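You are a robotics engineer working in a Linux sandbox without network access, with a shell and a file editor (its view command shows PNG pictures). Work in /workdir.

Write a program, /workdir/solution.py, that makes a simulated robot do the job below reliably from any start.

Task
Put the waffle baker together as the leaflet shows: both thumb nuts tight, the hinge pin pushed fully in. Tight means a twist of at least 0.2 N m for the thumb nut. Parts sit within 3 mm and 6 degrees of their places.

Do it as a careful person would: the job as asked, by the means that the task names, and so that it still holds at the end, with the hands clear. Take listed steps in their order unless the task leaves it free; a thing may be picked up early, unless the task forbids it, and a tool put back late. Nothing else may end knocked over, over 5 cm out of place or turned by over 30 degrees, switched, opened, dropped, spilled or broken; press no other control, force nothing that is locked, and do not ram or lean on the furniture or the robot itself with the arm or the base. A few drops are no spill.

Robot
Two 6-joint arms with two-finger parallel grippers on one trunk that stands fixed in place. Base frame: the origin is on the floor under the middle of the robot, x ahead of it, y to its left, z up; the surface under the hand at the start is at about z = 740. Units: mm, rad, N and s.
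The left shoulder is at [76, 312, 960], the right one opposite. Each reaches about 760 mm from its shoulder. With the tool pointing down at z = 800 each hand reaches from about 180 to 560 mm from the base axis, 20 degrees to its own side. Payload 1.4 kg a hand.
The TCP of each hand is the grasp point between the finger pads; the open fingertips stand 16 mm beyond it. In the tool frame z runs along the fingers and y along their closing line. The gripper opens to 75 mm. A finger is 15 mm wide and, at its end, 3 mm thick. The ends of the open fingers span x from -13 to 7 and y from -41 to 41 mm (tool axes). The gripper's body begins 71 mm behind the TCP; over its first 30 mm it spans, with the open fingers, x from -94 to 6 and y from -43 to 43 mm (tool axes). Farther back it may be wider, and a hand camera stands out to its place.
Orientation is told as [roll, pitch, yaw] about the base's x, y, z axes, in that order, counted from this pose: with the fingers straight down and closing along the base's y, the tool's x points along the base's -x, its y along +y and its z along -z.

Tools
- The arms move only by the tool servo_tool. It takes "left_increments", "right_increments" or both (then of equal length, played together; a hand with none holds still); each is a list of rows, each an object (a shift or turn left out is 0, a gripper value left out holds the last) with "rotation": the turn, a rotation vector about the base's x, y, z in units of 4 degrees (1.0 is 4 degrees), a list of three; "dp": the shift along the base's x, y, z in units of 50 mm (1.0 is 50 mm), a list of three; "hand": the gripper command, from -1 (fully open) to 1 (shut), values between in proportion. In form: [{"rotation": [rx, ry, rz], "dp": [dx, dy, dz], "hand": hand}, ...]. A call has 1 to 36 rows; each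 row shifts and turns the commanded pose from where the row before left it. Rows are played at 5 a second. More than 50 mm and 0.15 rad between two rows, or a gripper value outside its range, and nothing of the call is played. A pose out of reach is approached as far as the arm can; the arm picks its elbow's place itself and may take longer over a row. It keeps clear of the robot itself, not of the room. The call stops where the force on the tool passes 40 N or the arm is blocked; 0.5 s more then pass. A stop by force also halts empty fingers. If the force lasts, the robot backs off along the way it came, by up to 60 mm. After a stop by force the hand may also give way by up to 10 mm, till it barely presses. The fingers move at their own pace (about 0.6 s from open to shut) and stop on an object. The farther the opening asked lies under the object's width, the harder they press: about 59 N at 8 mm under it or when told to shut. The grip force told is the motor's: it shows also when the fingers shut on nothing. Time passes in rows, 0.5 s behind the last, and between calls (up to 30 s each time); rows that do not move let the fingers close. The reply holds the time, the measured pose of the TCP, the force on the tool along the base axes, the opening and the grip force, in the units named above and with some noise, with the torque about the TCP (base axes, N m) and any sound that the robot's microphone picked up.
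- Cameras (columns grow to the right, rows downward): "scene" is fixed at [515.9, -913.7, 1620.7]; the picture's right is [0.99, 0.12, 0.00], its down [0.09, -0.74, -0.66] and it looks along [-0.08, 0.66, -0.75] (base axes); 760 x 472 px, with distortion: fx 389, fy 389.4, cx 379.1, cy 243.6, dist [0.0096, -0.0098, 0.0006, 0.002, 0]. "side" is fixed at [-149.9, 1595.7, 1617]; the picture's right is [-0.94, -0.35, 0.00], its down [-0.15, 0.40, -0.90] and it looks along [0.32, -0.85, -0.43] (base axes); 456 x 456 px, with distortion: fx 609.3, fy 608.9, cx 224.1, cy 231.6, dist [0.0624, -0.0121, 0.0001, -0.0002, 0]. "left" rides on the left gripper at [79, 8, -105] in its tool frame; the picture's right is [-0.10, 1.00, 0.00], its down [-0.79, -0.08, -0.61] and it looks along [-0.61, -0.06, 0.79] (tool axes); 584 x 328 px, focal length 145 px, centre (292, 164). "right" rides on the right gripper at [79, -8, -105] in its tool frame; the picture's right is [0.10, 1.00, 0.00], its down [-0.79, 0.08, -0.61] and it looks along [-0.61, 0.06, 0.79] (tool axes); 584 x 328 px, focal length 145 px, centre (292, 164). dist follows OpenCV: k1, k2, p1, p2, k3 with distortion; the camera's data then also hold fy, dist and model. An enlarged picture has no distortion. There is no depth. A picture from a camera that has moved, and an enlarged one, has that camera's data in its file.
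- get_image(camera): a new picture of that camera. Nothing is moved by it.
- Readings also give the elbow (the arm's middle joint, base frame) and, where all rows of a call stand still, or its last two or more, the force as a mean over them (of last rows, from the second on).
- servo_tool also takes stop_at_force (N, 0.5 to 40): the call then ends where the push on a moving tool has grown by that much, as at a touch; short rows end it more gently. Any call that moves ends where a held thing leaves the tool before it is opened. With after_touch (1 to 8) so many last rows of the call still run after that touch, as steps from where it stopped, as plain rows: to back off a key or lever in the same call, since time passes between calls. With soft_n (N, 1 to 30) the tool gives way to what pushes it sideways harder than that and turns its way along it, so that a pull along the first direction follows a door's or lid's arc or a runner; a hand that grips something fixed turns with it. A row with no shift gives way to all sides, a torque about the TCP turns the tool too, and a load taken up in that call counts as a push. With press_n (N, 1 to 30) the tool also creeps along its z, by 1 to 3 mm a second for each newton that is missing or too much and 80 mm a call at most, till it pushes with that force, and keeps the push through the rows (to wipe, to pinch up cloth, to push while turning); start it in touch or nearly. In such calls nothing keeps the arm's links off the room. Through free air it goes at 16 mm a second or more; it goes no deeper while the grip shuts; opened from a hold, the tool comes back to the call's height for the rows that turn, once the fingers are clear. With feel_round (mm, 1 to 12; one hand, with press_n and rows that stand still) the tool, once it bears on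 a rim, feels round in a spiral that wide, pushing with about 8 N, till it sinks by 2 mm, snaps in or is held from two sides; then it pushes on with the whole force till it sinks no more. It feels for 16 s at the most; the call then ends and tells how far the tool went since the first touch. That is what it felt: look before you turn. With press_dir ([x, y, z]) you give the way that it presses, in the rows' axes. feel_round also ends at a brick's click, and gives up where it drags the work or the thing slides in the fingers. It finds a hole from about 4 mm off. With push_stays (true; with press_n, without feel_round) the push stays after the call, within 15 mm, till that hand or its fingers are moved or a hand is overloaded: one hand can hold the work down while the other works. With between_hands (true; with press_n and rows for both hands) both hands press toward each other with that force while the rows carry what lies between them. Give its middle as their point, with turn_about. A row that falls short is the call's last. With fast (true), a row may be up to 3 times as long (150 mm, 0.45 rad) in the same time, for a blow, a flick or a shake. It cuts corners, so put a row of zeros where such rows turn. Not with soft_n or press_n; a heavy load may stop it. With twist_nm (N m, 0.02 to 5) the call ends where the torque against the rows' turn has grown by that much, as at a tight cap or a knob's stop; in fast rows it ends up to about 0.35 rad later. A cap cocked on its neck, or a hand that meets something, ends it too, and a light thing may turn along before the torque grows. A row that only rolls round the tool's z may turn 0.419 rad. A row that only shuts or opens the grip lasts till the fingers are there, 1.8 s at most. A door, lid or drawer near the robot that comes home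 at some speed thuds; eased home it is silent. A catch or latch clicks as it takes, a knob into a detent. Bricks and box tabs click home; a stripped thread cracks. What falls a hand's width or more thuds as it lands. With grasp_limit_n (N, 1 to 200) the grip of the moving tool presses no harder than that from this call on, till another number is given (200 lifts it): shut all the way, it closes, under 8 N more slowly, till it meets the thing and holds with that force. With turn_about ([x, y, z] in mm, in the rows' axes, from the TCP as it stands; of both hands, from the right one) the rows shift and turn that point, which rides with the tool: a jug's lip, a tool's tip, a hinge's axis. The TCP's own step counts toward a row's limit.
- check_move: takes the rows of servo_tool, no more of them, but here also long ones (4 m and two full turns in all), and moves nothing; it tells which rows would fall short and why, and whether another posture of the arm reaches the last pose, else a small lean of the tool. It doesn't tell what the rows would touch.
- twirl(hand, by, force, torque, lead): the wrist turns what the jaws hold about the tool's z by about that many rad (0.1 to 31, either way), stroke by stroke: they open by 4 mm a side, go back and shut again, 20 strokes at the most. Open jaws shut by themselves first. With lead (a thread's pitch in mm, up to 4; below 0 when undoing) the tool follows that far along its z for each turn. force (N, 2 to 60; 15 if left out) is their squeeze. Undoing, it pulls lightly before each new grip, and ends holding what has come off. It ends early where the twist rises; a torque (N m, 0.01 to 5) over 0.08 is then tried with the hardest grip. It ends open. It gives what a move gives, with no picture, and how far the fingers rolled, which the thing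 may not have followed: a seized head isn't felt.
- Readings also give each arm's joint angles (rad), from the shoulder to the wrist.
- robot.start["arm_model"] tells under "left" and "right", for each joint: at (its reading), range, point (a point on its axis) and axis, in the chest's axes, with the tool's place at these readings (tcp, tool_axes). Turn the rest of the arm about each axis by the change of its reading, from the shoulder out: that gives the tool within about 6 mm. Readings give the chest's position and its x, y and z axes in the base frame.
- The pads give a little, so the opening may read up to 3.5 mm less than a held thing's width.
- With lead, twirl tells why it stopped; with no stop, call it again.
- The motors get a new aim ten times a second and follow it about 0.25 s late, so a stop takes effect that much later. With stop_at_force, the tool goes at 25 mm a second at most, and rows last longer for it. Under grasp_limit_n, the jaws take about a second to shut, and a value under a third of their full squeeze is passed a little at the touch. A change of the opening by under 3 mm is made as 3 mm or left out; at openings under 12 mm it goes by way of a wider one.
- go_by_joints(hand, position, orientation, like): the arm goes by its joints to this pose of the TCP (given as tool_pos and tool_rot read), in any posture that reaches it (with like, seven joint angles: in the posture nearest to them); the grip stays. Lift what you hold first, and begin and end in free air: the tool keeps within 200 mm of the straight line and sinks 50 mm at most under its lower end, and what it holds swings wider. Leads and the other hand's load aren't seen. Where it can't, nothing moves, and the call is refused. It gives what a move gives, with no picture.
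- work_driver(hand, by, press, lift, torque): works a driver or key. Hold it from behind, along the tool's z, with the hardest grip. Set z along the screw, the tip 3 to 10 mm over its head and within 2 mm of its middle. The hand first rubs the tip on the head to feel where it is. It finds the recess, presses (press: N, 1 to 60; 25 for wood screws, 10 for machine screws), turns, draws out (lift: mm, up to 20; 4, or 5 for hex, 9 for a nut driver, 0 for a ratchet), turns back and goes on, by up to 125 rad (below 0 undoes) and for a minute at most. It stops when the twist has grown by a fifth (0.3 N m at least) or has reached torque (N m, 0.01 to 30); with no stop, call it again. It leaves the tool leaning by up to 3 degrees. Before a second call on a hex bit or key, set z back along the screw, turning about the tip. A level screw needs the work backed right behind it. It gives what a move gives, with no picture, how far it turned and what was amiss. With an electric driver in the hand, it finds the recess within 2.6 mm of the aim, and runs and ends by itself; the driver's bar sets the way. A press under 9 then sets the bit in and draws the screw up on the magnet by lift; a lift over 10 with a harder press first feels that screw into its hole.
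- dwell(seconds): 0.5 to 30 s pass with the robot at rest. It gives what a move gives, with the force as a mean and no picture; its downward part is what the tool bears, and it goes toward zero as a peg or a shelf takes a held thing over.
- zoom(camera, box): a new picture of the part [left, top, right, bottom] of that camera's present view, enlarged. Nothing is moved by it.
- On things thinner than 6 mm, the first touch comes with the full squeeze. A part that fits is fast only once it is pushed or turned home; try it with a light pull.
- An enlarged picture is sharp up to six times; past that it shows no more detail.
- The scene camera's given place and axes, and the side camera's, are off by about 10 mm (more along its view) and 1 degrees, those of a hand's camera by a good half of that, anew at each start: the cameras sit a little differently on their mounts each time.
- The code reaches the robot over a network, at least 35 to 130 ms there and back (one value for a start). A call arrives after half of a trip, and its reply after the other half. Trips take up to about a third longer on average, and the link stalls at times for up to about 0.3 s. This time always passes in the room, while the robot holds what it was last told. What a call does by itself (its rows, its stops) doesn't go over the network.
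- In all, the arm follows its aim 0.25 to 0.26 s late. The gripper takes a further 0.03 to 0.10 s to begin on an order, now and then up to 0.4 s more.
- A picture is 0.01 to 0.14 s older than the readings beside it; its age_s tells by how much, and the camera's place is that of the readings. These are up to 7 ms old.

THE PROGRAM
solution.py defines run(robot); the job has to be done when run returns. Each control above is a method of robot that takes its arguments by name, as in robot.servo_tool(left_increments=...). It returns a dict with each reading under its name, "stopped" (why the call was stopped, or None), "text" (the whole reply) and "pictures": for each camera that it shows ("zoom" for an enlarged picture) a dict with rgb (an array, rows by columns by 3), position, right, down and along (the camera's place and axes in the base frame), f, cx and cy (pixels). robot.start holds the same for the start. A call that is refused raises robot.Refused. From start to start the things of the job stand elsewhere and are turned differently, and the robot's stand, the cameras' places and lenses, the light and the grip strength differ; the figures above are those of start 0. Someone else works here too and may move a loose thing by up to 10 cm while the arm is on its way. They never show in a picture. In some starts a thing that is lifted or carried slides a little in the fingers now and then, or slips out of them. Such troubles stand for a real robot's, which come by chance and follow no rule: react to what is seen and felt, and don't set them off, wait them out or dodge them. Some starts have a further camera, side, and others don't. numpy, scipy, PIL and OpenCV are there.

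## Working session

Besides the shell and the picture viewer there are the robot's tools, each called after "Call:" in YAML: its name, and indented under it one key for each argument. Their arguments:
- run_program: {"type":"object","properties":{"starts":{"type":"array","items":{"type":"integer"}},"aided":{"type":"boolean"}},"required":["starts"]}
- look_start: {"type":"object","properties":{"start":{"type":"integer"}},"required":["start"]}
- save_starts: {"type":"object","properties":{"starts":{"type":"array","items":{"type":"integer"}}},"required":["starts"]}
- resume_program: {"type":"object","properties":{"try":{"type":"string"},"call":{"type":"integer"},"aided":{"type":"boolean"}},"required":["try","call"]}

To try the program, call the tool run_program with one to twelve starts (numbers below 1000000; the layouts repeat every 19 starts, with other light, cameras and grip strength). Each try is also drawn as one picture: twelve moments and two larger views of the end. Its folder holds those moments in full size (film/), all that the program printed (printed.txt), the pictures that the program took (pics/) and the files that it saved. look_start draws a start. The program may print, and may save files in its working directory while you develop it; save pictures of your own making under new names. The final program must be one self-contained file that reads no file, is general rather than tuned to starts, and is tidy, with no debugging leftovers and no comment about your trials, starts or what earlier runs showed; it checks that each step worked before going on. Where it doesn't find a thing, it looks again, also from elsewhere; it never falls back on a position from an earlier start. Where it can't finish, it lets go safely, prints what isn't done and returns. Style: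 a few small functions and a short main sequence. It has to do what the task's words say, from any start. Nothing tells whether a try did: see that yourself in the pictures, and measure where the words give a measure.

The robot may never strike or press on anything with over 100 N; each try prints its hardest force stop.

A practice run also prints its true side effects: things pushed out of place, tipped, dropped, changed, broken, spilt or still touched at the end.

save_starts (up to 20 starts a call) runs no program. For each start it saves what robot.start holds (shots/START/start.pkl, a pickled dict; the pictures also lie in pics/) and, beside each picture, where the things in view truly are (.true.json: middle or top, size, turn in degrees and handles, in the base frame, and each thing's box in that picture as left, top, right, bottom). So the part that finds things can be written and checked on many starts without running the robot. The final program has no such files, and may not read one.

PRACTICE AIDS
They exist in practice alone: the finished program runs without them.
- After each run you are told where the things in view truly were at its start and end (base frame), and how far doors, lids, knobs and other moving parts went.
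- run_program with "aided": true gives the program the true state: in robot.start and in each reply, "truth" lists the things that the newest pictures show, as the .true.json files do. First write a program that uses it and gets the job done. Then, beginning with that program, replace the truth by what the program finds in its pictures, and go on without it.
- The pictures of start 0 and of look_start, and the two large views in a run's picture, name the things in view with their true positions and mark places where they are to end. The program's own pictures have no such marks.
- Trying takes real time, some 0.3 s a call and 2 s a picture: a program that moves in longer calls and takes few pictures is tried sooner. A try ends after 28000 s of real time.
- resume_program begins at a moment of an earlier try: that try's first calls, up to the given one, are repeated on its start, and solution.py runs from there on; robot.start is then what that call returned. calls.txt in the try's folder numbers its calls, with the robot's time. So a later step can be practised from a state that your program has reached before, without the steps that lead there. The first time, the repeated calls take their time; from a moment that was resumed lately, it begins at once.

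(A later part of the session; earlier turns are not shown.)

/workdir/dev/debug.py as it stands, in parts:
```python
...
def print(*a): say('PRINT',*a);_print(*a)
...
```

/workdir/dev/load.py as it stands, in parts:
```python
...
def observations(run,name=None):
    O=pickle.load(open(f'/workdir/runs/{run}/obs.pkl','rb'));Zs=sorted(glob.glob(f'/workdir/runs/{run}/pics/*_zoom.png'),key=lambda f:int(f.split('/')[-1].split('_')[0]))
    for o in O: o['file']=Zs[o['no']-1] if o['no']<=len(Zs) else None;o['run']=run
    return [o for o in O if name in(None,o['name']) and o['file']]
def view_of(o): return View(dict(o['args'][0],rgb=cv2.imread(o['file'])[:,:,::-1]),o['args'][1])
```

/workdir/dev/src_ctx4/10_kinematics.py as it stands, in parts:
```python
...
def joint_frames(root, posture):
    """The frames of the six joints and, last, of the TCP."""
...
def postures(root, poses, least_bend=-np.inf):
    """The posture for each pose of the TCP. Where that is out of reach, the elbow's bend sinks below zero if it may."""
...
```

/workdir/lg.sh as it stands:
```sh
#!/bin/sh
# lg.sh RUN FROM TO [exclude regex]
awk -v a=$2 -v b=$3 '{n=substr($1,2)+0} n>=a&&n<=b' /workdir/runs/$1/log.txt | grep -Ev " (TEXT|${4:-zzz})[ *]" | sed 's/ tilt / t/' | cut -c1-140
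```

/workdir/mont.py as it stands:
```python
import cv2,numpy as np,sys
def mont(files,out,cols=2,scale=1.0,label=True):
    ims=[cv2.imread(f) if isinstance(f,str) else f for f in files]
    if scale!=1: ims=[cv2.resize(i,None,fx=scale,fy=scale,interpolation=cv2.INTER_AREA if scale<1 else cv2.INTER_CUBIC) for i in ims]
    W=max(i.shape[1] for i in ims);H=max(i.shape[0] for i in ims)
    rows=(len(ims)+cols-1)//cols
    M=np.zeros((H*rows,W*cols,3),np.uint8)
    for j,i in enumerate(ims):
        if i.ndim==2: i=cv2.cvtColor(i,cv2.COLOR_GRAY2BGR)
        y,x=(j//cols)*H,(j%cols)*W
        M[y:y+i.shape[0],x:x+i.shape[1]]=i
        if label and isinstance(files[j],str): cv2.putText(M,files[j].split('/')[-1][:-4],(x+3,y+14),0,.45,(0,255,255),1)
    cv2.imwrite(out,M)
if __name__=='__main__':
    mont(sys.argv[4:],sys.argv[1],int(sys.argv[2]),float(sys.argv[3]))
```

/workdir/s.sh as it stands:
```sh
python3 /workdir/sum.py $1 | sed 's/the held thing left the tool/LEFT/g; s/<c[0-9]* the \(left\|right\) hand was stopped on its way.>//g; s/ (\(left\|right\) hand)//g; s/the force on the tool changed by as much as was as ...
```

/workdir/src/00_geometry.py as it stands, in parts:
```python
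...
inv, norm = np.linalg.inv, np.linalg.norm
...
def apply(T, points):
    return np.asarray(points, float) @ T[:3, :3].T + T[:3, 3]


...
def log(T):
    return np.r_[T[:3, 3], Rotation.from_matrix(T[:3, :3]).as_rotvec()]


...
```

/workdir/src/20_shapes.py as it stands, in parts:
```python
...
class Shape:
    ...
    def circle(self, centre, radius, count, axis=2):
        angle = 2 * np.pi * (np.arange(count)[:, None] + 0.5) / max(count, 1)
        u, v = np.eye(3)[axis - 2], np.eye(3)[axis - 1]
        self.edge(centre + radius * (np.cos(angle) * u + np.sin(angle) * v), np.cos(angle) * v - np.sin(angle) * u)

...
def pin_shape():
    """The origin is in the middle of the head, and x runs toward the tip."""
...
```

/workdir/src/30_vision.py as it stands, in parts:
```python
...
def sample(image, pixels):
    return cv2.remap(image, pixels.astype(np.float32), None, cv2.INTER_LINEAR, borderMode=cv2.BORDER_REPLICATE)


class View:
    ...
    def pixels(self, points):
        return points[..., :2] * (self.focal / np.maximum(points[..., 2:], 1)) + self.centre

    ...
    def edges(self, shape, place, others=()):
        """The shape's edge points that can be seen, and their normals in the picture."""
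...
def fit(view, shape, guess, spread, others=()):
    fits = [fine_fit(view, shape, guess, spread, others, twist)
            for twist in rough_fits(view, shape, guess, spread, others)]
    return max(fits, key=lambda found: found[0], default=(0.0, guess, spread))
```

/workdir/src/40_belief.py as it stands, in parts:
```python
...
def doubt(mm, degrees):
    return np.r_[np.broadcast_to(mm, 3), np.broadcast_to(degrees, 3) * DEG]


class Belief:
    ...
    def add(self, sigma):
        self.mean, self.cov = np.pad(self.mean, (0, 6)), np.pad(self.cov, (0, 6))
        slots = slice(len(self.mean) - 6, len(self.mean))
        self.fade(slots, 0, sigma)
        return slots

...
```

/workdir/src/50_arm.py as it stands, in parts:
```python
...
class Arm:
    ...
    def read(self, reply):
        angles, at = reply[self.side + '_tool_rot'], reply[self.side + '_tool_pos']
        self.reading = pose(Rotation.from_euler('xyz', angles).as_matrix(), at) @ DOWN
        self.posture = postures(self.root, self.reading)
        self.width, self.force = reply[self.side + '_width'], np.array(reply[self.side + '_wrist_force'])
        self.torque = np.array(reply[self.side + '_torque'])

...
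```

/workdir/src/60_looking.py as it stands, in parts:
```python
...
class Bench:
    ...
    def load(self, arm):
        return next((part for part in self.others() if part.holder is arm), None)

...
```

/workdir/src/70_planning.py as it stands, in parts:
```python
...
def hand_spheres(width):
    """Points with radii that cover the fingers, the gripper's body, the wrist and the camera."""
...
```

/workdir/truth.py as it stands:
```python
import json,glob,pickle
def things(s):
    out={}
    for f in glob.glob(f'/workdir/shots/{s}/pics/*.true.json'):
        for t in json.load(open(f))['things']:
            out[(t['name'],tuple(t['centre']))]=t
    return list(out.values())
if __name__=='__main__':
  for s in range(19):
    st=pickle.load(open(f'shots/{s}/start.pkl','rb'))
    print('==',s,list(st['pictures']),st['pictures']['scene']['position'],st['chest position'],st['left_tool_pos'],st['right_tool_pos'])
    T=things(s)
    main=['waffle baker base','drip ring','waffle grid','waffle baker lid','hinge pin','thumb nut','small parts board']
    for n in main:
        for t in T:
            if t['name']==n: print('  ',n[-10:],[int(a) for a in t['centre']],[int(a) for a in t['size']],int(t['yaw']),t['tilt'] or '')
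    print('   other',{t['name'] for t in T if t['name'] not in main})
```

View /workdir/v/a.png

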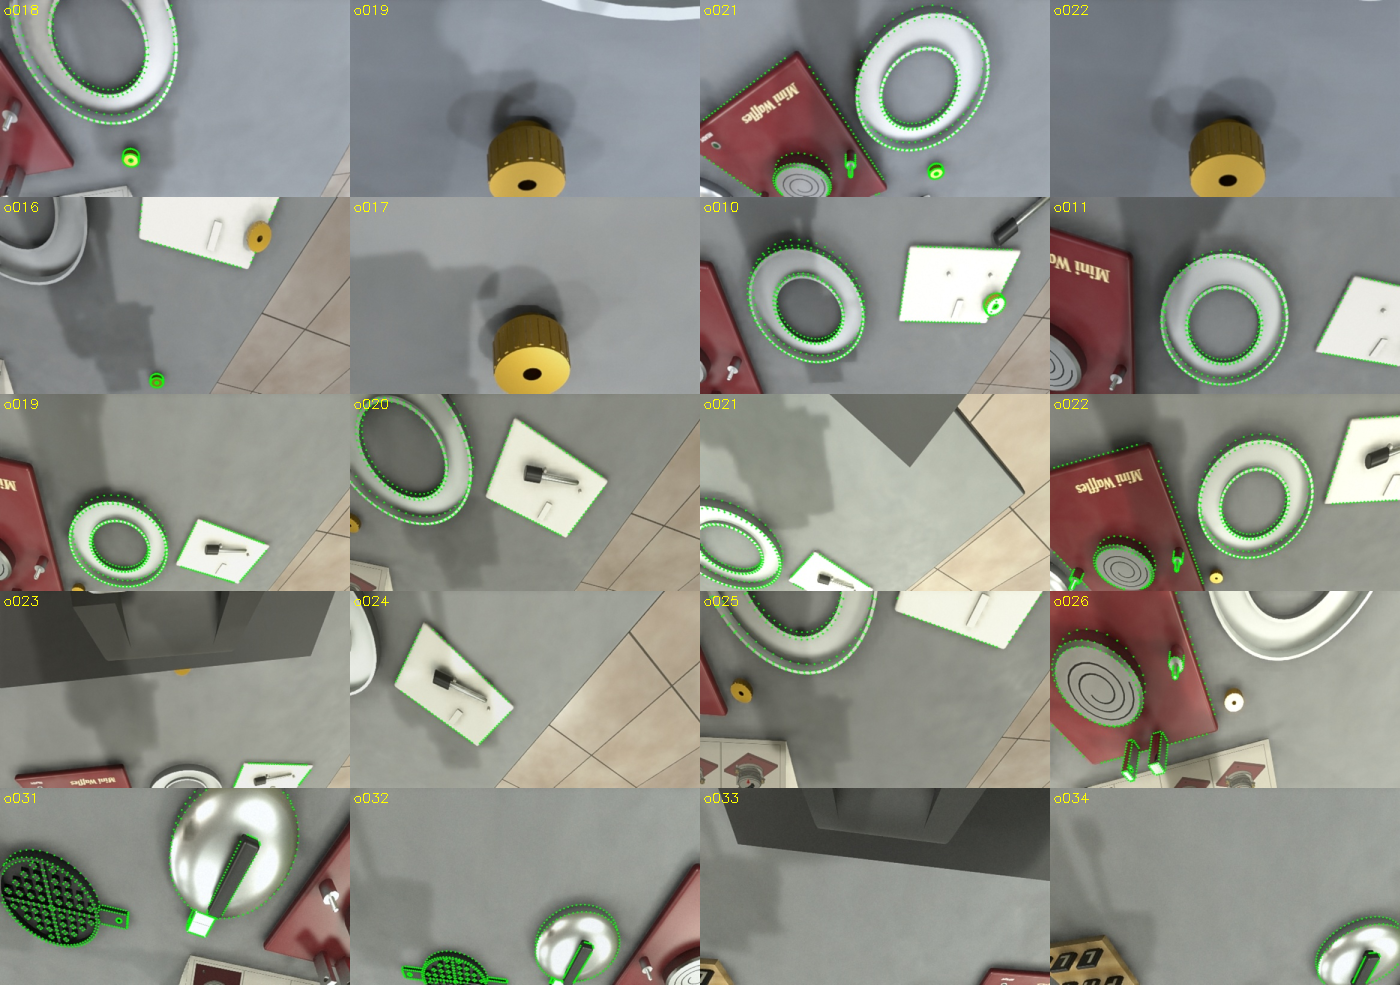

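```bash
cd /workdir && ./lg.sh 030_start30 515 600 'base|board|grid|lid|ring|fingers|nut' | cut -c1-125 | head -24; python3 mont.py v/a.png 4 0.6 runs/030_start30/o0{14,15,18,19,20,21,22,24,40,47,49,53}.jpg
```

```text
c517 INS 8 d 9.03 miss 1.29 pressed -11.41 [-7.7 -7.8 -7.2]
c520 INS 9 d 4.39 miss 0.62 pressed -8.70 [1 0.2 -3.9]
c523 INS 10 d 0.87 miss 1.35 pressed -6.46 [1.4 1.7 -1.6]
c526 INS 11 d 0.56 miss 1.23 pressed -4.38 [3 1.3 2.2]
c529 INS 12 d 0.49 miss 1.36 pressed -2.79 [1.8 1.7 5.4]
c533 DONE lid
c549 o251 l pin q0.27 n121 inn [-2.8 -2 2.9 0.1 -0.3 -1.9] at [-153.8 39.9 9.1 0.1 5.2 -86] err [109.4 -488.7 0] t5
c561 o256 l pin q0.31 n97 inn [-6.4 1.2 3.5 0 -0.2 0] at [-150.7 109.6 9.1 0.1 5.2 -86] err [110.4 -419.3 0.1] t5
c563 o257 l pin q0.29 n99 inn [-2.4 -0.3 1.4 0.1 -0.2 -2.4] at [-154 26.8 9.1 -0.1 5.2 -88.3] err [108.7 -502.3 0] t5
c563 PRINT Mishap: the pin is out of reach.
c568 o259 l pin q0.34 n121 inn [-3.2 1.7 -4.3 0 0.2 -1.7] at [-159.9 -52.4 9.1 0 5.3 -89.7] err [105.5 -584.2 0] t5
c574 o261 l pin q0.32 n122 inn [-2.5 -3.8 5.6 0.1 -0.2 -3.2] at [-159 45.8 9.1 -0.1 5.2 -87.2] err [104.1 -485.9 0] t5
c581 o264 r pin q0.29 n56 inn [-6.2 7.3 -6.1 0 0.4 1.1] at [-85.1 -117.8 9.3 0.1 5.1 3] err [209.8 -615.9 0] t5
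c594 o270 l pin q0.37 n111 inn [3 -6.5 -2.2 0 -3.8 3.7] at [-225.9 495.7 8.1 0.1 1.6 141.9] err [-1.7 6.4 1] t5
c596 o271 l pin q0.35 n122 inn [0.1 -0.8 -0.7 0 -2.4 -0.4] at [-230.4 496.4 8.5 -0.1 3 137.9] err [-5 8.5 0.6] t5
c596 ROUTE pin left [28.1 0 11.5 0 0 180]
c598 o272 l pin q0.34 n116 inn [-0.6 -3.2 3.6 -0.4 0.4 1] at [-229.6 496.6 10.3 -0.1 3.2 138.4] err [-4.4 8.5 2.3] t5
```

View /workdir/v/a.png

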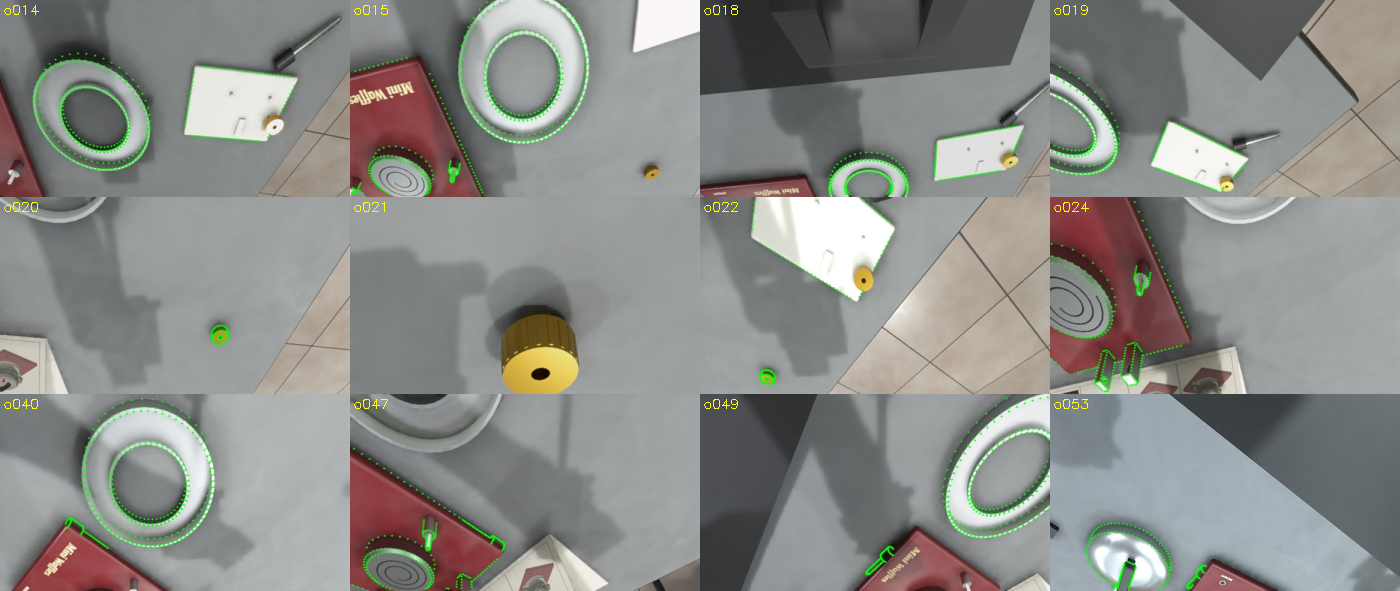

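```bash
cd /workdir && cat > dev/pinq.py <<'E'
exec(open('/workdir/dev/load.py').read())
import re,os
sh=pin_shape();R=[]
for d in sorted(glob.glob('runs/027*')+glob.glob('runs/030*')+glob.glob('runs/029*')):
    run=os.path.basename(d);L=open(d+'/log.txt').read();n=0
    for o in observations(run,'pin'):
        if o['held']: continue
        m=re.search(rf"o{o['no']} . pin.* err \[(.*?)\]",L)
        if not m: continue
        false=norm([float(x) for x in m.group(1).split()])>35
        n+=not false
        if n>4 and not false: continue
        v=view_of(o);t,p=(sample(v.light,v.pixels(apply(o['T'],P))[None])[0]@sh.tint for P in (sh.tinted,sh.plain))
        R.append((false,o['q'],t.mean()-np.sort(p)[-3],t.min()-np.sort(p)[-3],t.mean()-np.sort(p)[-2]))
        if false or R[-1][2]<.45 or o['q']<.31: print(run,o['no'],np.array(R[-1]))
R=np.array(R)
for f in (0,1): print(f,(R[:,0]==f).sum(),np.percentile(R[R[:,0]==f,1:],[0,5,25,50,75,95,100],axis=0).T)
E
python3 dev/pinq.py
```

```text
027_start22 21 [0.   0.46 0.33 0.12 0.33]
027_start23 10 [0.   0.39 0.38 0.12 0.24]
027_start23 23 [0.   0.36 0.21 0.06 0.14]
027_start23 24 [ 0.    0.35  0.28 -0.11  0.28]
027_start24 13 [0.   0.31 0.76 0.59 0.69]
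027_start24 15 [0.   0.4  0.42 0.15 0.38]
027_start25 10 [0.   0.43 0.41 0.21 0.29]
027_start25 206 [0.   0.44 0.32 0.05 0.23]
027_start25 207 [0.   0.46 0.42 0.06 0.35]
027_start26 210 [0.   0.46 0.42 0.37 0.39]
027_start27 180 [0.   0.43 0.39 0.16 0.36]
027_start28 19 [0.   0.38 0.41 0.13 0.39]
027_start32 213 [0.   0.43 0.36 0.29 0.35]
027_start35 17 [0.   0.37 0.33 0.07 0.21]
027_start37 189 [0.   0.42 0.45 0.04 0.41]
029_start23 10 [0.   0.35 0.37 0.13 0.25]
029_start23 23 [0.   0.37 0.28 0.13 0.21]
029_start23 39 [0.   0.45 0.32 0.01 0.29]
029_start25 10 [0.   0.45 0.42 0.21 0.35]
029_start31 18 [ 0.    0.57  0.09 -0.03  0.04]
029_start35 17 [0.   0.35 0.36 0.13 0.24]
030_start23 22 [0.   0.37 0.32 0.17 0.22]
030_start23 23 [ 0.    0.33  0.32 -0.08  0.24]
030_start23 213 [ 0.    0.46  0.35 -0.1   0.22]
030_start29 252 [ 1.    0.26  0.21  0.12 -0.04]
030_start29 255 [ 1.    0.24  0.19  0.15 -0.03]
030_start29 261 [ 1.    0.29  0.24  0.14 -0.05]
030_start30 25 [1.   0.29 0.54 0.36 0.29]
030_start30 31 [ 1.    0.25  0.29  0.23 -0.03]
030_start30 40 [ 1.    0.27  0.17 -0.13 -0.01]
030_start30 47 [ 1.    0.38  0.23 -0.04 -0.05]
030_start30 49 [1.   0.33 0.49 0.31 0.22]
030_start30 53 [ 1.    0.34  0.17  0.06 -0.05]
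030_start30 251 [1.   0.27 0.45 0.26 0.39]
030_start30 256 [1.   0.31 0.35 0.13 0.21]
030_start30 257 [1.   0.29 0.58 0.38 0.48]
030_start30 259 [1.   0.34 0.34 0.18 0.29]
030_start30 261 [1.   0.32 0.52 0.41 0.4 ]
030_start30 264 [ 1.    0.29 -0.01 -0.31 -0.1 ]
030_start30 270 [0.   0.37 0.41 0.18 0.29]
030_start30 272 [ 0.    0.34 -0.02 -0.21 -0.21]
030_start30 273 [ 0.    0.39 -0.15 -0.43 -0.16]
030_start33 187 [0.   0.39 0.32 0.3  0.29]
030_start33 188 [0.   0.4  0.42 0.32 0.36]
030_start34 12 [0.   0.4  0.4  0.22 0.37]
030_start34 16 [0.   0.46 0.32 0.1  0.29]
030_start35 17 [0.   0.34 0.37 0.12 0.31]
030_start35 191 [0.   0.42 0.29 0.02 0.1 ]
030_start35 192 [ 0.    0.45  0.12 -0.21  0.06]
030_start44 10 [0.   0.43 0.38 0.14 0.32]
030_start44 14 [0.   0.37 0.45 0.17 0.16]
030_start44 189 [ 0.    0.22 -0.11 -0.24 -0.13]
030_start44 192 [0.   0.37 0.3  0.15 0.26]
030_start44 206 [1.   0.28 0.48 0.42 0.47]
030_start44 226 [1.   0.27 0.13 0.03 0.03]
030_start44 311 [1.   0.33 0.52 0.41 0.24]
030_start47 15 [0.   0.4  0.44 0.21 0.42]
030_start47 274 [1.   0.34 0.27 0.08 0.02]
030_start47 276 [1.   0.38 0.22 0.05 0.03]
030_start47 280 [1.   0.25 0.17 0.14 0.09]
030_start47 281 [1.   0.18 0.21 0.16 0.03]
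030_start47 287 [1.   0.32 0.2  0.11 0.01]
030_start50 21 [0.   0.51 0.35 0.15 0.12]
030_start50 33 [ 1.    0.2   0.03 -0.17 -0.08]
030_start50 40 [0.   0.3  0.8  0.76 0.53]
030_start50 232 [ 1.    0.27  0.13  0.08 -0.06]
030_start50 239 [1.   0.28 0.25 0.12 0.06]
030_start50 259 [1.   0.33 0.33 0.1  0.17]
030_start50 264 [1.   0.27 0.24 0.15 0.23]
0 103 [[ 0.22  0.33  0.36  0.4   0.44  0.51  0.57]
 [-0.15  0.22  0.39  0.49  0.58  0.87  1.08]
 [-0.43 -0.1   0.13  0.25  0.37  0.65  0.92]
 [-0.21  0.06  0.29  0.45  0.53  0.76  1.04]]
1 28 [[ 0.18  0.22  0.27  0.29  0.33  0.36  0.38]
 [-0.01  0.07  0.18  0.24  0.38  0.53  0.58]
 [-0.31 -0.15  0.07  0.14  0.24  0.41  0.42]
 [-0.1  -0.07 -0.03  0.03  0.24  0.45  0.48]]
```

```bash
cd /workdir && cat > dev/pinv.py <<'E'
exec(open('/workdir/dev/load.py').read())
sh=pin_shape();ims=[]
for run,no in [('027_start23',23),('027_start24',13),('030_start30',271),('030_start30',273),('030_start35',17),('030_start35',192),('030_start44',189),('030_start50',40),('030_start50',21),('030_start30',257),('030_start44',311),('030_start30',47)]:
    o=[o for o in observations(run,'pin') if o['no']==no][0];v=view_of(o)
    c=v.pixels(apply(o['T'],[28,0,0]));h=v.focal/o['T'][2,3]*48;s=150/h
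    M=np.float32([[s,0,150-s*c[0]],[0,s,150-s*c[1]]]);im=cv2.warpAffine(np.ascontiguousarray(v.rgb[:,:,::-1]),M,(300,300),flags=cv2.INTER_CUBIC)
    P,n=v.edges(sh,o['T']);px=v.pixels(apply(o['T'],P));a=(sample(v.directions[0],px[None])[0]*np.c_[n[:,0]**2-n[:,1]**2,2*n.prod(1)]).sum(1)
    for p,q in zip(px,a): cv2.circle(im,tuple(np.round((p-c)*s+150).astype(int)),1,(0,255,0) if q>.35 else (0,0,255),-1)
    ims.append(im)
cv2.imwrite('v/a.png',np.vstack([np.hstack(ims[i:i+4]) for i in (0,4,8)]))
E
python3 dev/pinv.py
```

```text
(no output)
```

View /workdir/v/a.png

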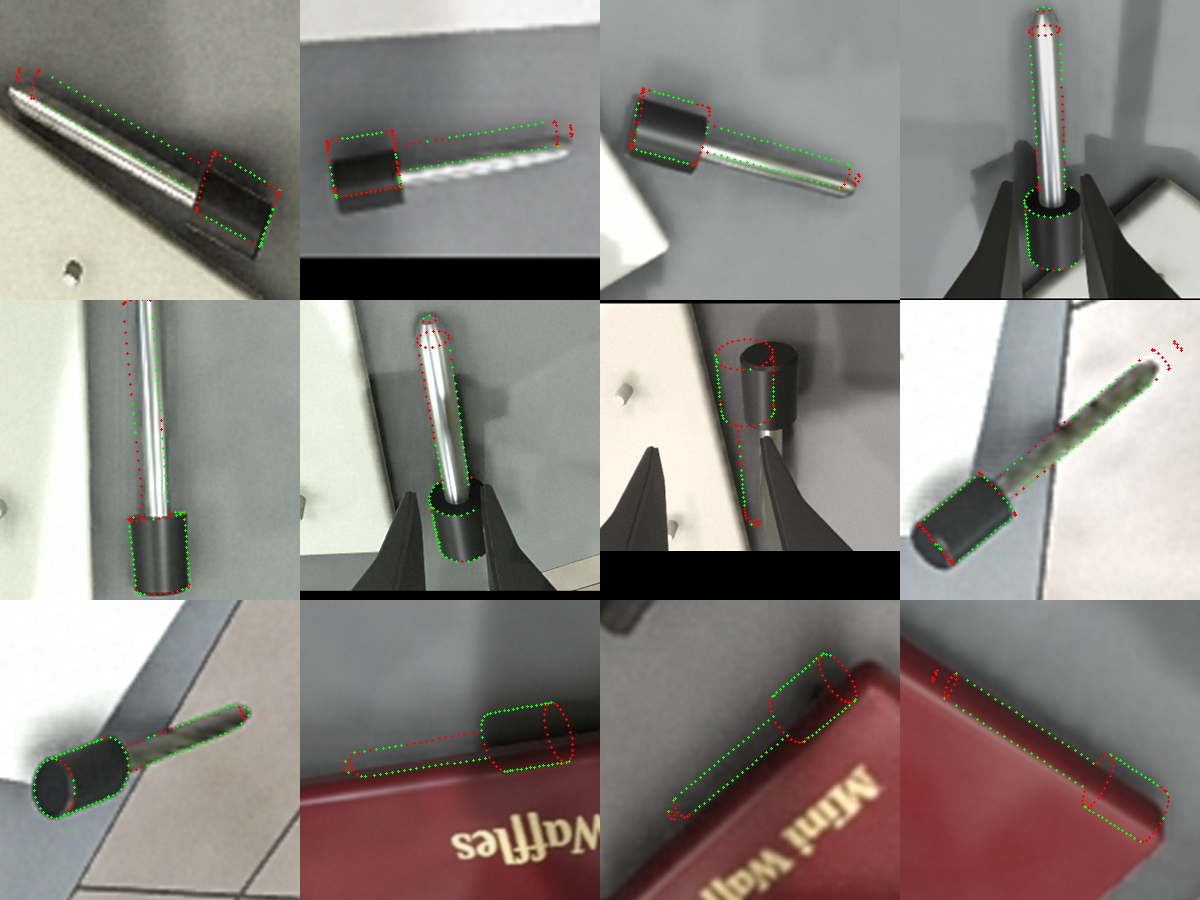

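```bash
cd /workdir && cat dev/bench_fit.py; cat > dev/pinw.py <<'E'
exec(open('/workdir/dev/load.py').read())
sh=pin_shape();ims=[]
def variant(v,k):
    du, dv = (cv2.Sobel(v.light, -1, *order, scale=1 / 8) for order in ((1, 0), (0, 1)))
    strength = (du * du + dv * dv).mean(2);nearby = cv2.dilate(strength, np.ones((5, 5), np.uint8))
    T=np.dstack([(du * du - dv * dv).mean(2), (2 * du * dv).mean(2)])*(v.depths>0)[...,None]
    w=1/(nearby+(4*v.grain)**2)
    if k==1: w=0.65*w+0.55/(nearby+0.1**2)
    if k==2: w=1.15/(nearby+(4*v.grain)**2+0.04**2)
    v.directions={0:(T*w[...,None]).astype(np.float32)}
for run,no in [('027_start23',23),('027_start24',13),('030_start30',271),('030_start30',272),('030_start35',17),('030_start35',191),('030_start44',189),('030_start50',40),('027_start23',24),('030_start30',257),('030_start44',311),('030_start30',47)]:
    o=[o for o in observations(run,'pin') if o['no']==no][0];v=view_of(o)
    c=v.pixels(apply(o['T'],[28,0,0]));h=v.focal/o['T'][2,3]*48;s=150/h
    M=np.float32([[s,0,150-s*c[0]],[0,s,150-s*c[1]]]);im=cv2.warpAffine(np.ascontiguousarray(v.rgb[:,:,::-1]),M,(300,300),flags=cv2.INTER_CUBIC)
    out=[]
    for k,col in enumerate([(0,0,255),(0,255,0),(255,128,0)]):
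        variant(v,k);q,T,_=fit(v,sh,o['T'],np.diag(doubt((6,6,6),4)**2));out.append(q)
        for p in v.pixels(apply(T,v.edges(sh,T)[0])): cv2.circle(im,tuple(np.round((p-c)*s+150).astype(int)),1,col,-1)
    print(run,no,round(o['q'],2),np.array(out),round(v.grain,4),round(v.focal/o['T'][2,3],1))
    ims.append(im)
cv2.imwrite('v/a.png',np.vstack([np.hstack(ims[i:i+4]) for i in (0,4,8)]))
E
python3 dev/pinw.py
```

```text
exec(open('/workdir/dev/load.py').read())
SH=dict(base=base_shape(),ring=ring_shape(),grid=grid_shape(),lid=lid_shape(),nut=nut_shape(),pin=pin_shape(),board=board_shape())
def rough(view, shape, guess, spread, others, cap=9, first=1500, keep=60, zero=False, fresh=0, n=1500, pts=200):
    points, normals = view.edges(shape, guess, others)
    if len(points) < 12: return []
    points, normals = (a[::len(points) // pts + 1] for a in (points, normals))
    leverage, sure = view.leverage(guess, points, normals), inv(spread)
    stiffness = leverage.T @ leverage / len(points)
    doubt = np.sqrt(np.trace(stiffness @ spread));size=norm(view.pixels(apply(guess,points)).std(0))
    best, scatter = np.zeros((1, 6)), 1.5 * spread
    for i,blur in enumerate([b for b in (8, 5, 3, 2) if b < min(0.6 * doubt,cap*size)] + [1.5, 1]):
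        twists = best[RANDOM.integers(len(best), size=n if i else first)]
        twists = np.r_[best, twists + RANDOM.normal(size=twists.shape) @ np.linalg.cholesky(scatter).T]
        if fresh: twists=np.r_[twists,RANDOM.normal(size=(fresh,6))*RANDOM.random((fresh,1))@np.linalg.cholesky(spread).T]
        merit = view.agreement(guess, points, normals, twists, blur) - 0.004 * (twists @ sure * twists).sum(1)
        best, scatter = twists[np.argsort(-merit)[:keep]], inv(sure + stiffness / (0.6 * blur) ** 2)
    d = []
    for twist in best:
        if all((twist - other) @ stiffness @ (twist - other) > 4 for other in d): d.append(twist)
    return d[:3]+[np.zeros(6)]*zero
V=eval(sys.argv[1]);rng=np.random.default_rng(1);R={}
for run in ('027_start20','027_start23','027_start26','027_start28','027_start32','027_start37','028_start28'):
    A=observations(run)
    for name in ('nut','pin','grid','ring','lid'):
        O=[o for o in A if o['name']==name and o['q']>.36 and not o['held']]
        for o in [O[i] for i in rng.permutation(len(O))[:5 if name in SMALL else 2]]:
            v=view_of(o);sig=doubt((6,6,9),4);oth=[(SH[n],w) for n,w in o['oth']]
            for _ in range(3):
                g=o['T']@exp(rng.normal(size=6)*sig*.7)
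                for k,kw in enumerate(V):
                    t0=time.process_time();q=max([fine_fit(v,SH[name],g,np.diag(sig**2),(),t)[0] for t in rough(v,SH[name],g,np.diag(sig**2),(),**kw)],default=0)
                    R.setdefault(k,{}).setdefault(name,[]).append((q>o['q']-.07,time.process_time()-t0))
for k,kw in enumerate(V): print(kw,{n:f'{np.mean(r,0)[0]:.2f}/{np.mean(r,0)[1]*1000:.0f}ms' for n,r in R[k].items()})
027_start23 23 0.36 [0.36 0.38 0.38] 0.0066 1.1
027_start24 13 0.31 [0.34 0.37 0.34] 0.0041 0.8
030_start30 271 0.35 [0.35 0.34 0.33] 0.004 1.8
030_start30 272 0.34 [0.36 0.37 0.36] 0.004 3.2
030_start35 17 0.34 [0.36 0.38 0.37] 0.0042 1.8
030_start35 191 0.42 [0.43 0.46 0.47] 0.004 3.1
030_start44 189 0.22 [0.29 0.37 0.3 ] 0.0047 4.1
030_start50 40 0.3 [0.33 0.36 0.36] 0.0045 0.9
027_start23 24 0.35 [0.36 0.4  0.39] 0.0072 1.8
030_start30 257 0.29 [0.34 0.29 0.29] 0.004 1.7
030_start44 311 0.33 [0.34 0.32 0.34] 0.0053 0.9
030_start30 47 0.38 [0.37 0.35 0.35] 0.0045 1.0
```

View /workdir/v/a.png

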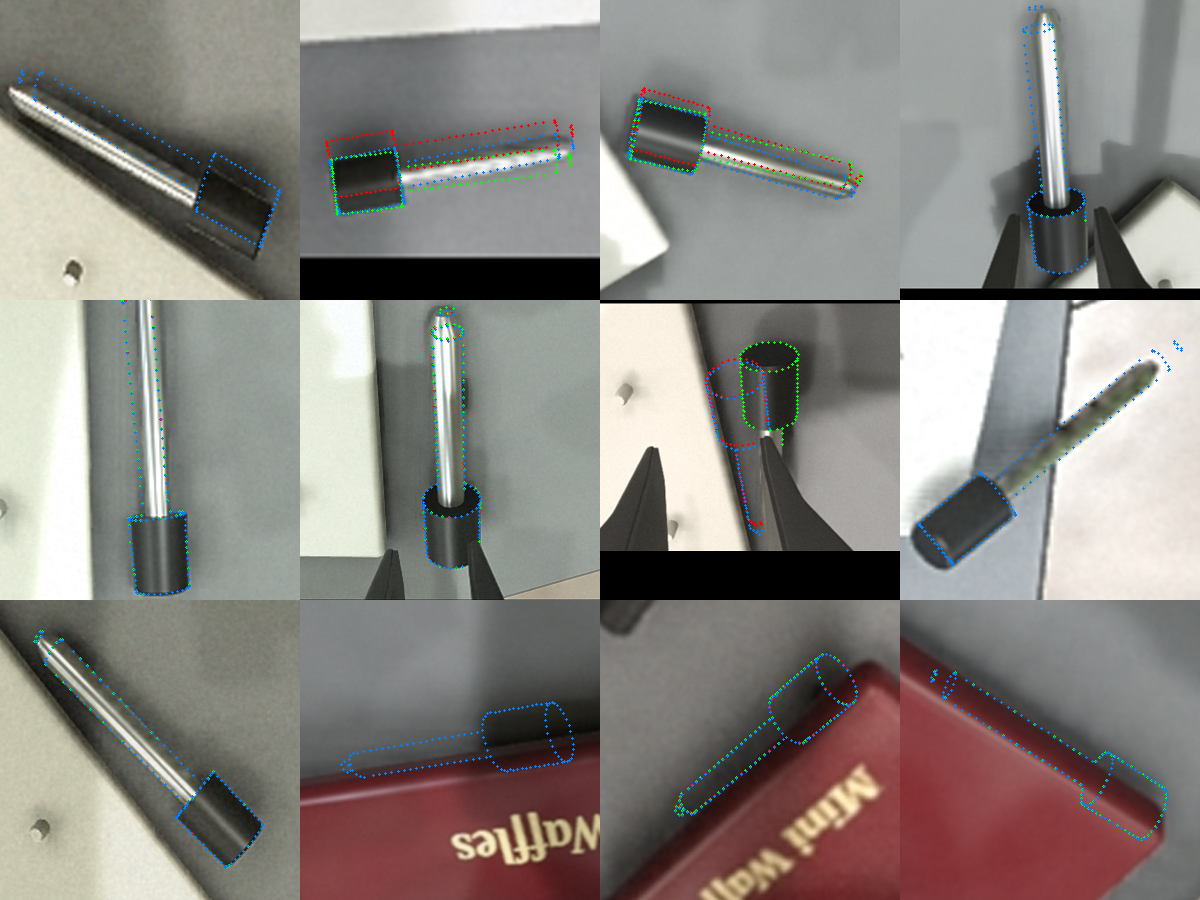

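```bash
cd /workdir && ./lg.sh 030_start33 496 530 'board|grid|ring|fingers|nut|lid' | cut -c1-125 | head -22; echo; ./lg.sh 030_start38 476 496 'board|grid|ring|fingers|nut|lid' | cut -c1-125 | head -24
```

```text
c496 o216 r base q0.30 n78 inn [2.5 -1.8 0 0.1 0 -0.3] at [598.1 43.9 739.9 0 0 7.7] err [4.2 12.7 0.4] t0
c496 o216 r pin q0.51 n67 inn [-1.9 1.9 -0.9 0.1 -0.2 0.3] at [97.4 -39.8 79 -45.1 0.5 90.7] err [4.9 14.1 1.7] t45
c497 o217 l pin q0.37 n56 inn [2.3 0.5 0.8 0 -0.4 -1.4] at [97.8 -38.2 77.8 -45.1 -0.3 90.3] err [5.3 15.9 0.9] t45
c497 o217 l base q0.27 n48 inn [-0.9 0 0.8 -0.1 0 0] at [598.1 44 739.9 0 0 7.7] err [4.2 12.8 0.4] t0
c497 SITS pin 0.24 0.80
c500 o218 r base q0.29 n82 inn [-1 2.8 -2.1 0 0.2 0] at [598.1 44 739.9 0 0 7.7] err [4.2 12.9 0.4] t0
c500 o218 r pin q0.53 n67 inn [-2.2 -0.3 0.9 0 -0.2 0.7] at [97.8 -38.1 77.9 -45.1 -0.2 90.5] err [5.1 15.9 0.9] t45
c504 PUSHED [4 -4.4 -1.5 -121.1 26.1 -144.1] [-8.2 -4.4 1.9]
c508 o219 l pin q0.21 n51 inn [-0.7 -0.3 -2.2 0.2 0.5 -0.3] at [97.2 -38 78.3 0 0 90] err [3.8 16 1.2] t45
c508 o219 l base q0.26 n45 inn [0.3 -0.8 0.7 -0.1 -0.1 0] at [598.1 44 739.9 0 0 7.7] err [4.3 12.9 0.4] t0
c508 HOME 0.12 0.00
c511 o220 r base q0.35 n74 inn [1.1 2.1 0.1 0 -0.1 0] at [598.2 44.2 739.9 0 0 7.7] err [4.3 13 0.4] t0
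c511 o220 r pin q0.58 n67 inn [-3.5 -0.1 0.5 0 0.2 0.1] at [97.3 -40 78.3 0 0 90] err [4.2 14.2 1.2] t45
c515 PUSHED [7 -4.6 -2.9 -121.9 25.6 -146.1] [-5.8 -8.7 0.7]
c519 o221 l pin q0.19 n63 inn [-0.3 2.5 1.8 -0.1 -0.3 -0.1] at [97.2 -38 78.3 0 0 90] err [4.9 16.2 1.2] t45
c519 o221 l base q0.25 n43 inn [1.4 -1 0.5 -0.2 -0.1 0] at [598.2 44.1 739.9 0 0 7.7] err [4.3 13 0.4] t0
c519 HOME 0.06 0.00
c522 o222 r base q0.35 n73 inn [0.7 2 0.1 0 -0.1 0] at [598.2 44.3 739.9 0 0 7.7] err [4.4 13.1 0.4] t0
c522 o222 r pin q0.54 n67 inn [-3.8 0.8 0.5 0.1 0 -0.7] at [97 -39 78.3 0 0 89.9] err [4.9 15.2 1.2] t45
c526 PUSHED [9 -5.5 -6 -123.3 26.3 -147.7] [-11.7 -16.9 9.7]
c530 o223 l pin q0.19 n50 inn [-0.6 3.2 -0.6 0.2 -0.4 0] at [97.2 -37.9 78.3 0 0 90] err [4.9 16.3 1.2] t45
c530 o223 l base q0.23 n42 inn [-0.3 -0.5 1.5 0 -0.2 0] at [598.2 44.3 739.9 0 0 7.6] err [4.4 13.1 0.4] t0

c479 DOWN [0.3 0.7 -0.1 0.3 -0.2 0.2] [0.7 0.4 0.7]
c480 GRIP 15.10 [0.6 0.5 0.1 0.3 -0.2 -0.2] [-1.1 -2.5 0.3]
c482 o211 r pin* q0.53 n59 inn [-0.3 0.6 -0.1 0 -0.3 0.8] at [-214.1 40 32.8 0.1 4.9 96.8] err [-1.5 -0.4 0.7] t5
c482 HELD 15.10 [-0.3 -0.2 -0.2 -0.3 0 -0.8]
c484 o212 r pin* q0.40 n59 inn [-0.1 0 0 0 0 -0.1] at [97.8 -111.8 81.9 -20 -0.5 89.8] err [0.4 2 -1.1] t20
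c486 o213 r base q0.51 n112 inn [-2.6 -0.1 -3.4 -0.4 0.1 -0.1] at [528.5 -27.7 739.8 -0.1 0.1 -5.3] err [0.6 2.8 0.4] t0
c487 o214 l base q0.40 n86 inn [-0.4 -0.5 0.2 -0.2 0.1 0.2] at [528.3 -27.6 739.8 -0.1 0.1 -5.2] err [0.5 2.8 0.4] t0
c488 o215 r base q0.36 n36 inn [0.2 0.4 -0.6 0 -0.1 0.1] at [528.4 -27.5 739.8 -0.1 0.1 -5.2] err [0.6 3.1 0.3] t0
c488 o215 r pin* q0.42 n60 inn [-0.1 0 0.1 0 0 -0.1] at [100 -111.8 84.5 -20.1 -1 89.7] err [1.8 2.1 1.7] t20
c489 o216 l base q0.55 n56 inn [-0.3 -0.1 0.3 0 0 0] at [528.4 -27.5 739.8 -0.1 0.1 -5.2] err [0.6 3 0.3] t0
c489 o216 l pin* WIDE q0.38 n49 inn [-1.7 -3.4 1.4 0 6 -8.2] at [103.1 -113.7 86.6 -20.2 1.8 79.9] err [9.3 -0.9 2.5] t20
c489 INS 0 d 76.32 miss 18.62 pressed 3.03 [6.7 1.5 -1.6]
c491 o217 r base q0.35 n36 inn [1.1 -0.9 -0.1 0 -0.1 -0.1] at [528.5 -27.4 739.8 -0.1 0.1 -5.2] err [0.6 3.1 0.3] t0
c491 o217 r pin* q0.17 n38 inn [0.7 2.6 -0.5 0.3 -3.9 1.4] at [99.1 -102.9 82 -20 0.4 87] err [10 -1.1 1.5] t21
c492 o218 l base q0.54 n59 inn [-0.7 0 0.6 0 0 0] at [528.5 -27.5 739.8 -0.1 0.1 -5.2] err [0.6 3 0.3] t0
c492 o218 l pin* q0.15 n66 inn [0.2 0 5.6 -0.2 1.9 2.4] at [99.1 -102.9 82 -20 0.4 87] err [10 -1.1 1.5] t21
c493 o219 r base q0.33 n36 inn [0.3 0.2 0.1 0 -0.1 0] at [528.5 -27.5 739.8 -0.1 0.1 -5.2] err [0.6 3.1 0.3] t0
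c493 o219 r pin* q0.22 n44 inn [2.5 3.4 -1.3 0.1 -5.2 4.9] at [99.1 -102.8 82.1 -20 0.4 87] err [10.1 -1 1.7] t21
c494 o220 l base q0.54 n59 inn [-0.7 0 0.6 0 0 0] at [528.5 -27.5 739.8 -0.1 0.1 -5.2] err [0.6 3 0.4] t0
c494 o220 l pin* q0.20 n57 inn [-5.5 -4.2 -0.6 -0.2 2.6 2.5] at [99.1 -102.8 82.1 -20 0.4 86.9] err [10.1 -1 1.7] t21
c495 PRINT Mishap: the pin has not gone in.
```

```bash
cd /workdir && python3 mont.py v/a.png 2 1 runs/030_start33/o21{7,8,9}.jpg runs/030_start38/o21{5,6}.jpg runs/030_start38/o218.jpg
```

```text
(no output)
```

View /workdir/v/a.png

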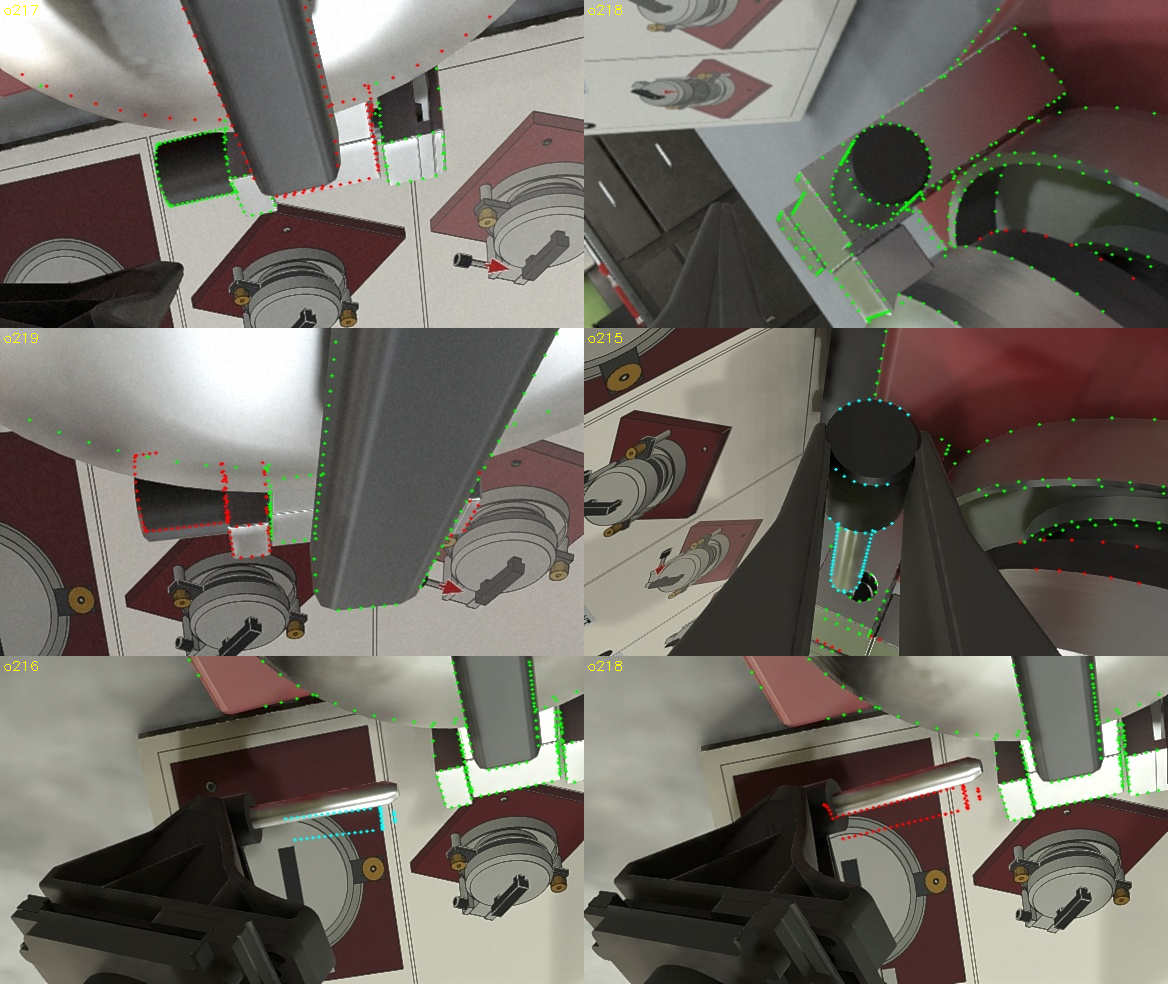

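```bash
cd /workdir && python3 - <<'E'
import glob,re
for f in sorted(glob.glob('runs/027*/log.txt')+glob.glob('runs/030*/log.txt')+glob.glob('runs/029*/log.txt')):
    L=[l.split() for l in open(f)];s='';H=[]
    for w in L:
        if len(w)>3 and w[1]=='ROUTE': side=w[3][0]
        if len(w)>4 and w[3].endswith('*'): H.append((w[3][0],'own' if w[2]==side else 'obs',w[4]=='WIDE',float([x for x in w if re.match(r'q-?\d',x)][0][1:])))
    for i,h in enumerate(H):
        if h[2] and h[1]=='obs': s+=f' {h[0]}[{H[i-1][3]:.2f}{"W"*H[i-1][2]} {h[3]:.2f} '+' '.join(f'{x[3]:.2f}{"W"*x[2]}' for x in H[i+1:i+3])+']'
    if s: print(f[5:16],s.replace('0.','.'))
E
./lg.sh 030_start44 476 482 'board|grid|ring|fingers|nut|lid' | cut -c1-125 | head -5; grep -h SHORT runs/030_start{44,29,47,36}/log.txt | cut -c1-260 | awk '!s[substr($0,6,75)]++'; ./s.sh 030_start47 | cut -c900-3000 | sed 's/<c[0-9]* SHORT[^>]*>/S/g';  ./s.sh 030_start44 | cut -c900-4000 | sed 's/<c[0-9]* SHORT[^>]*>/S/g'
```

```text
c476 GRIP 15.40 [-1.5 0.9 -0.8 -0.1 -0.5 0.1] [2.6 2.3 2.6]
c478 o201 r pin* q0.48 n67 inn [-0.7 0.9 0.2 0 -0.2 -0.7] at [-177.5 205.7 32.5 -0.2 5 33.2] err [-12.4 3.7 1.1] t5
c478 HELD 15.40 [1.6 0.1 1.3 0.1 -0.2 0.6]
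c480 o202 r pin* q0.35 n65 inn [-0.9 0.1 0.6 0 0.1 0.1] at [98.7 -111.5 84.5 -25.5 -0.1 89.7] err [-9.6 4.9 -2.6] t25
c481 SHORT ['left hand out of reach, approached as far as the arm can: row 28 (row 28: the arm would meet the other arm; shor
c481 SHORT ['left hand out of reach, approached as far as the arm can: row 28 (row 28: the arm would meet the other arm; short by 4.0 mm and 0.0 rad)']
c672 SHORT ['left hand out of reach, approached as far as the arm can: row 29 (row 29: the arm would meet the other arm; short by 25.0 mm and 0.035 rad)']
c503 SHORT ['right hand out of reach, approached as far as the arm can: row 1 (row 1: the arm would meet the other arm; short by 4.0 mm and 0.0 rad)']
c528 SHORT ['right hand out of reach, approached as far as the arm can: row 5 (row 5: the arm would meet the other arm; short by 9.0 mm and 0.0 rad)']
 as the arm can: row 1 (row 1: the arm would meet the other arm; short by 3> i1 d1.6 p-0 S i1 d1.6 p-0 S i1 d1.6 p-0 S i1 d1.6 p-0 S i1 d1.6 p-0 S i1 d1.6 p-0 S i1 d1.6 p-0 S i1 d1.6 p-0 S i1 d1.6 p-0 S i1 d1.6 p-0 S i1 d1.6 p-0 S i1 d1.6 p-0 S i1 d1.6 p-0 S i1 d1.6 p-0 <c557 SHORT ['right hand out of reach, approached as far as the arm can: row 1 (row 1: the arm would meet the other arm; short 
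uld meet the other arm; short by >  | c597 PIN r S  | c628 PIN r S  | c658 PIN r S  | c690 PIN r i12 d62.4 p3 <c748 the pin has not gone in.> | c764 PIN r S  | c797 PIN r i9 d68.0 p3 <c848 the pin has not gone in.> | c865 PIN r S  | c892 PIN r S  <c905 Giving up, as the pin could not be fitted. Not done: hinge pin.> [c914 cpu275 real1925 pics362 clk1842]Traceback (most recent call last):
  File "<stdin>", line 6, in <module>
NameError: name 'side' is not defined. Did you mean: 'slice'?
```

```bash
cd /workdir && cat > dev/meet.py <<'E'
exec(open('/workdir/dev/load.py').read())
import re
np.set_printoptions(precision=0)
def segs(root,aim):
    F=joint_frames(root,postures(root,aim));P=[F[2][:3,3],F[3][:3,3],F[4][:3,3],apply(aim,(-44,0,-60)),aim[:3,3]]
    return np.array([np.linspace(a,b,12) for a,b in zip(P,P[1:])]+[apply(aim,np.linspace((0,0,-125),(79,0,-105),12))])
H=hand_spheres(20);out=[]
for d in sorted(glob.glob('runs/030*')):
    S=pickle.load(open(d+'/states.pkl','rb'));short=[int(m) for m in re.findall(r'c(\d+) SHORT',open(d+'/log.txt').read())]
    for c,st in S.items():
        a,b=st['arms'][0][0],st['arms'][1][0]
        if norm(a[:3,3]-b[:3,3])>300: continue
        A,B=segs(np.array([60,300,960.]),a),segs(np.array([60,-300,960.]),b)
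        D=norm(A[:,None,:,None]-B[None,:,None],axis=-1).min((2,3))
        hd=(norm(apply(a,H[:,:3])[:,None]-apply(b,H[:,:3]),axis=-1)-H[:,3]-H[:,3:]).min()
        out.append((round(hd),round(D[:4,:4].min()),np.unravel_index(D[:4,:4].argmin(),(4,4)),round(D.min()),d[-2:],c,c in short))
seen=set()
for o in sorted(out,key=lambda o:o[1]):
    k=(o[4],o[5]//40,o[6])
    if k not in seen and (o[6] or len(seen)<30): seen.add(k);print(o[0],o[1],[int(x) for x in o[2]],*o[3:])
E
python3 dev/meet.py
```

```text
1 55 [3, 1] 55 36 530 False
38 74 [3, 0] 74 47 502 False
38 75 [3, 0] 75 47 472 False
8 77 [3, 2] 77 35 554 False
39 77 [3, 0] 77 47 560 False
20 79 [3, 0] 79 38 566 False
38 79 [3, 0] 79 47 520 False
15 85 [3, 2] 85 33 497 False
34 87 [2, 0] 87 29 793 False
36 90 [3, 2] 90 23 558 False
46 99 [3, 2] 99 30 720 False
45 100 [3, 1] 100 36 517 False
51 103 [3, 0] 103 47 693 False
30 111 [3, 2] 82 44 280 False
60 112 [3, 1] 112 30 716 False
53 116 [3, 0] 116 38 557 False
49 116 [3, 0] 116 44 847 False
56 117 [3, 2] 117 44 72 False
55 119 [3, 2] 119 44 81 False
55 123 [3, 2] 104 44 277 False
54 128 [3, 2] 117 44 430 False
67 129 [3, 0] 129 44 718 False
68 130 [3, 0] 130 44 727 False
73 131 [3, 3] 126 47 400 False
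70 132 [3, 0] 132 44 836 False
59 132 [2, 3] 99 47 197 False
66 133 [2, 0] 133 29 748 False
64 133 [2, 3] 117 36 342 False
57 133 [3, 3] 117 44 399 False
72 133 [3, 2] 117 47 288 False
86 135 [2, 0] 135 44 481 True
93 140 [2, 0] 140 44 877 True
96 141 [2, 0] 141 44 905 True
94 142 [2, 0] 142 44 548 True
96 143 [2, 0] 143 44 612 True
95 144 [2, 0] 144 44 581 True
96 144 [2, 0] 144 44 642 True
99 145 [2, 0] 145 44 777 True
83 146 [2, 0] 146 29 545 True
96 151 [1, 0] 151 29 671 True
94 152 [2, 0] 152 29 583 True
```

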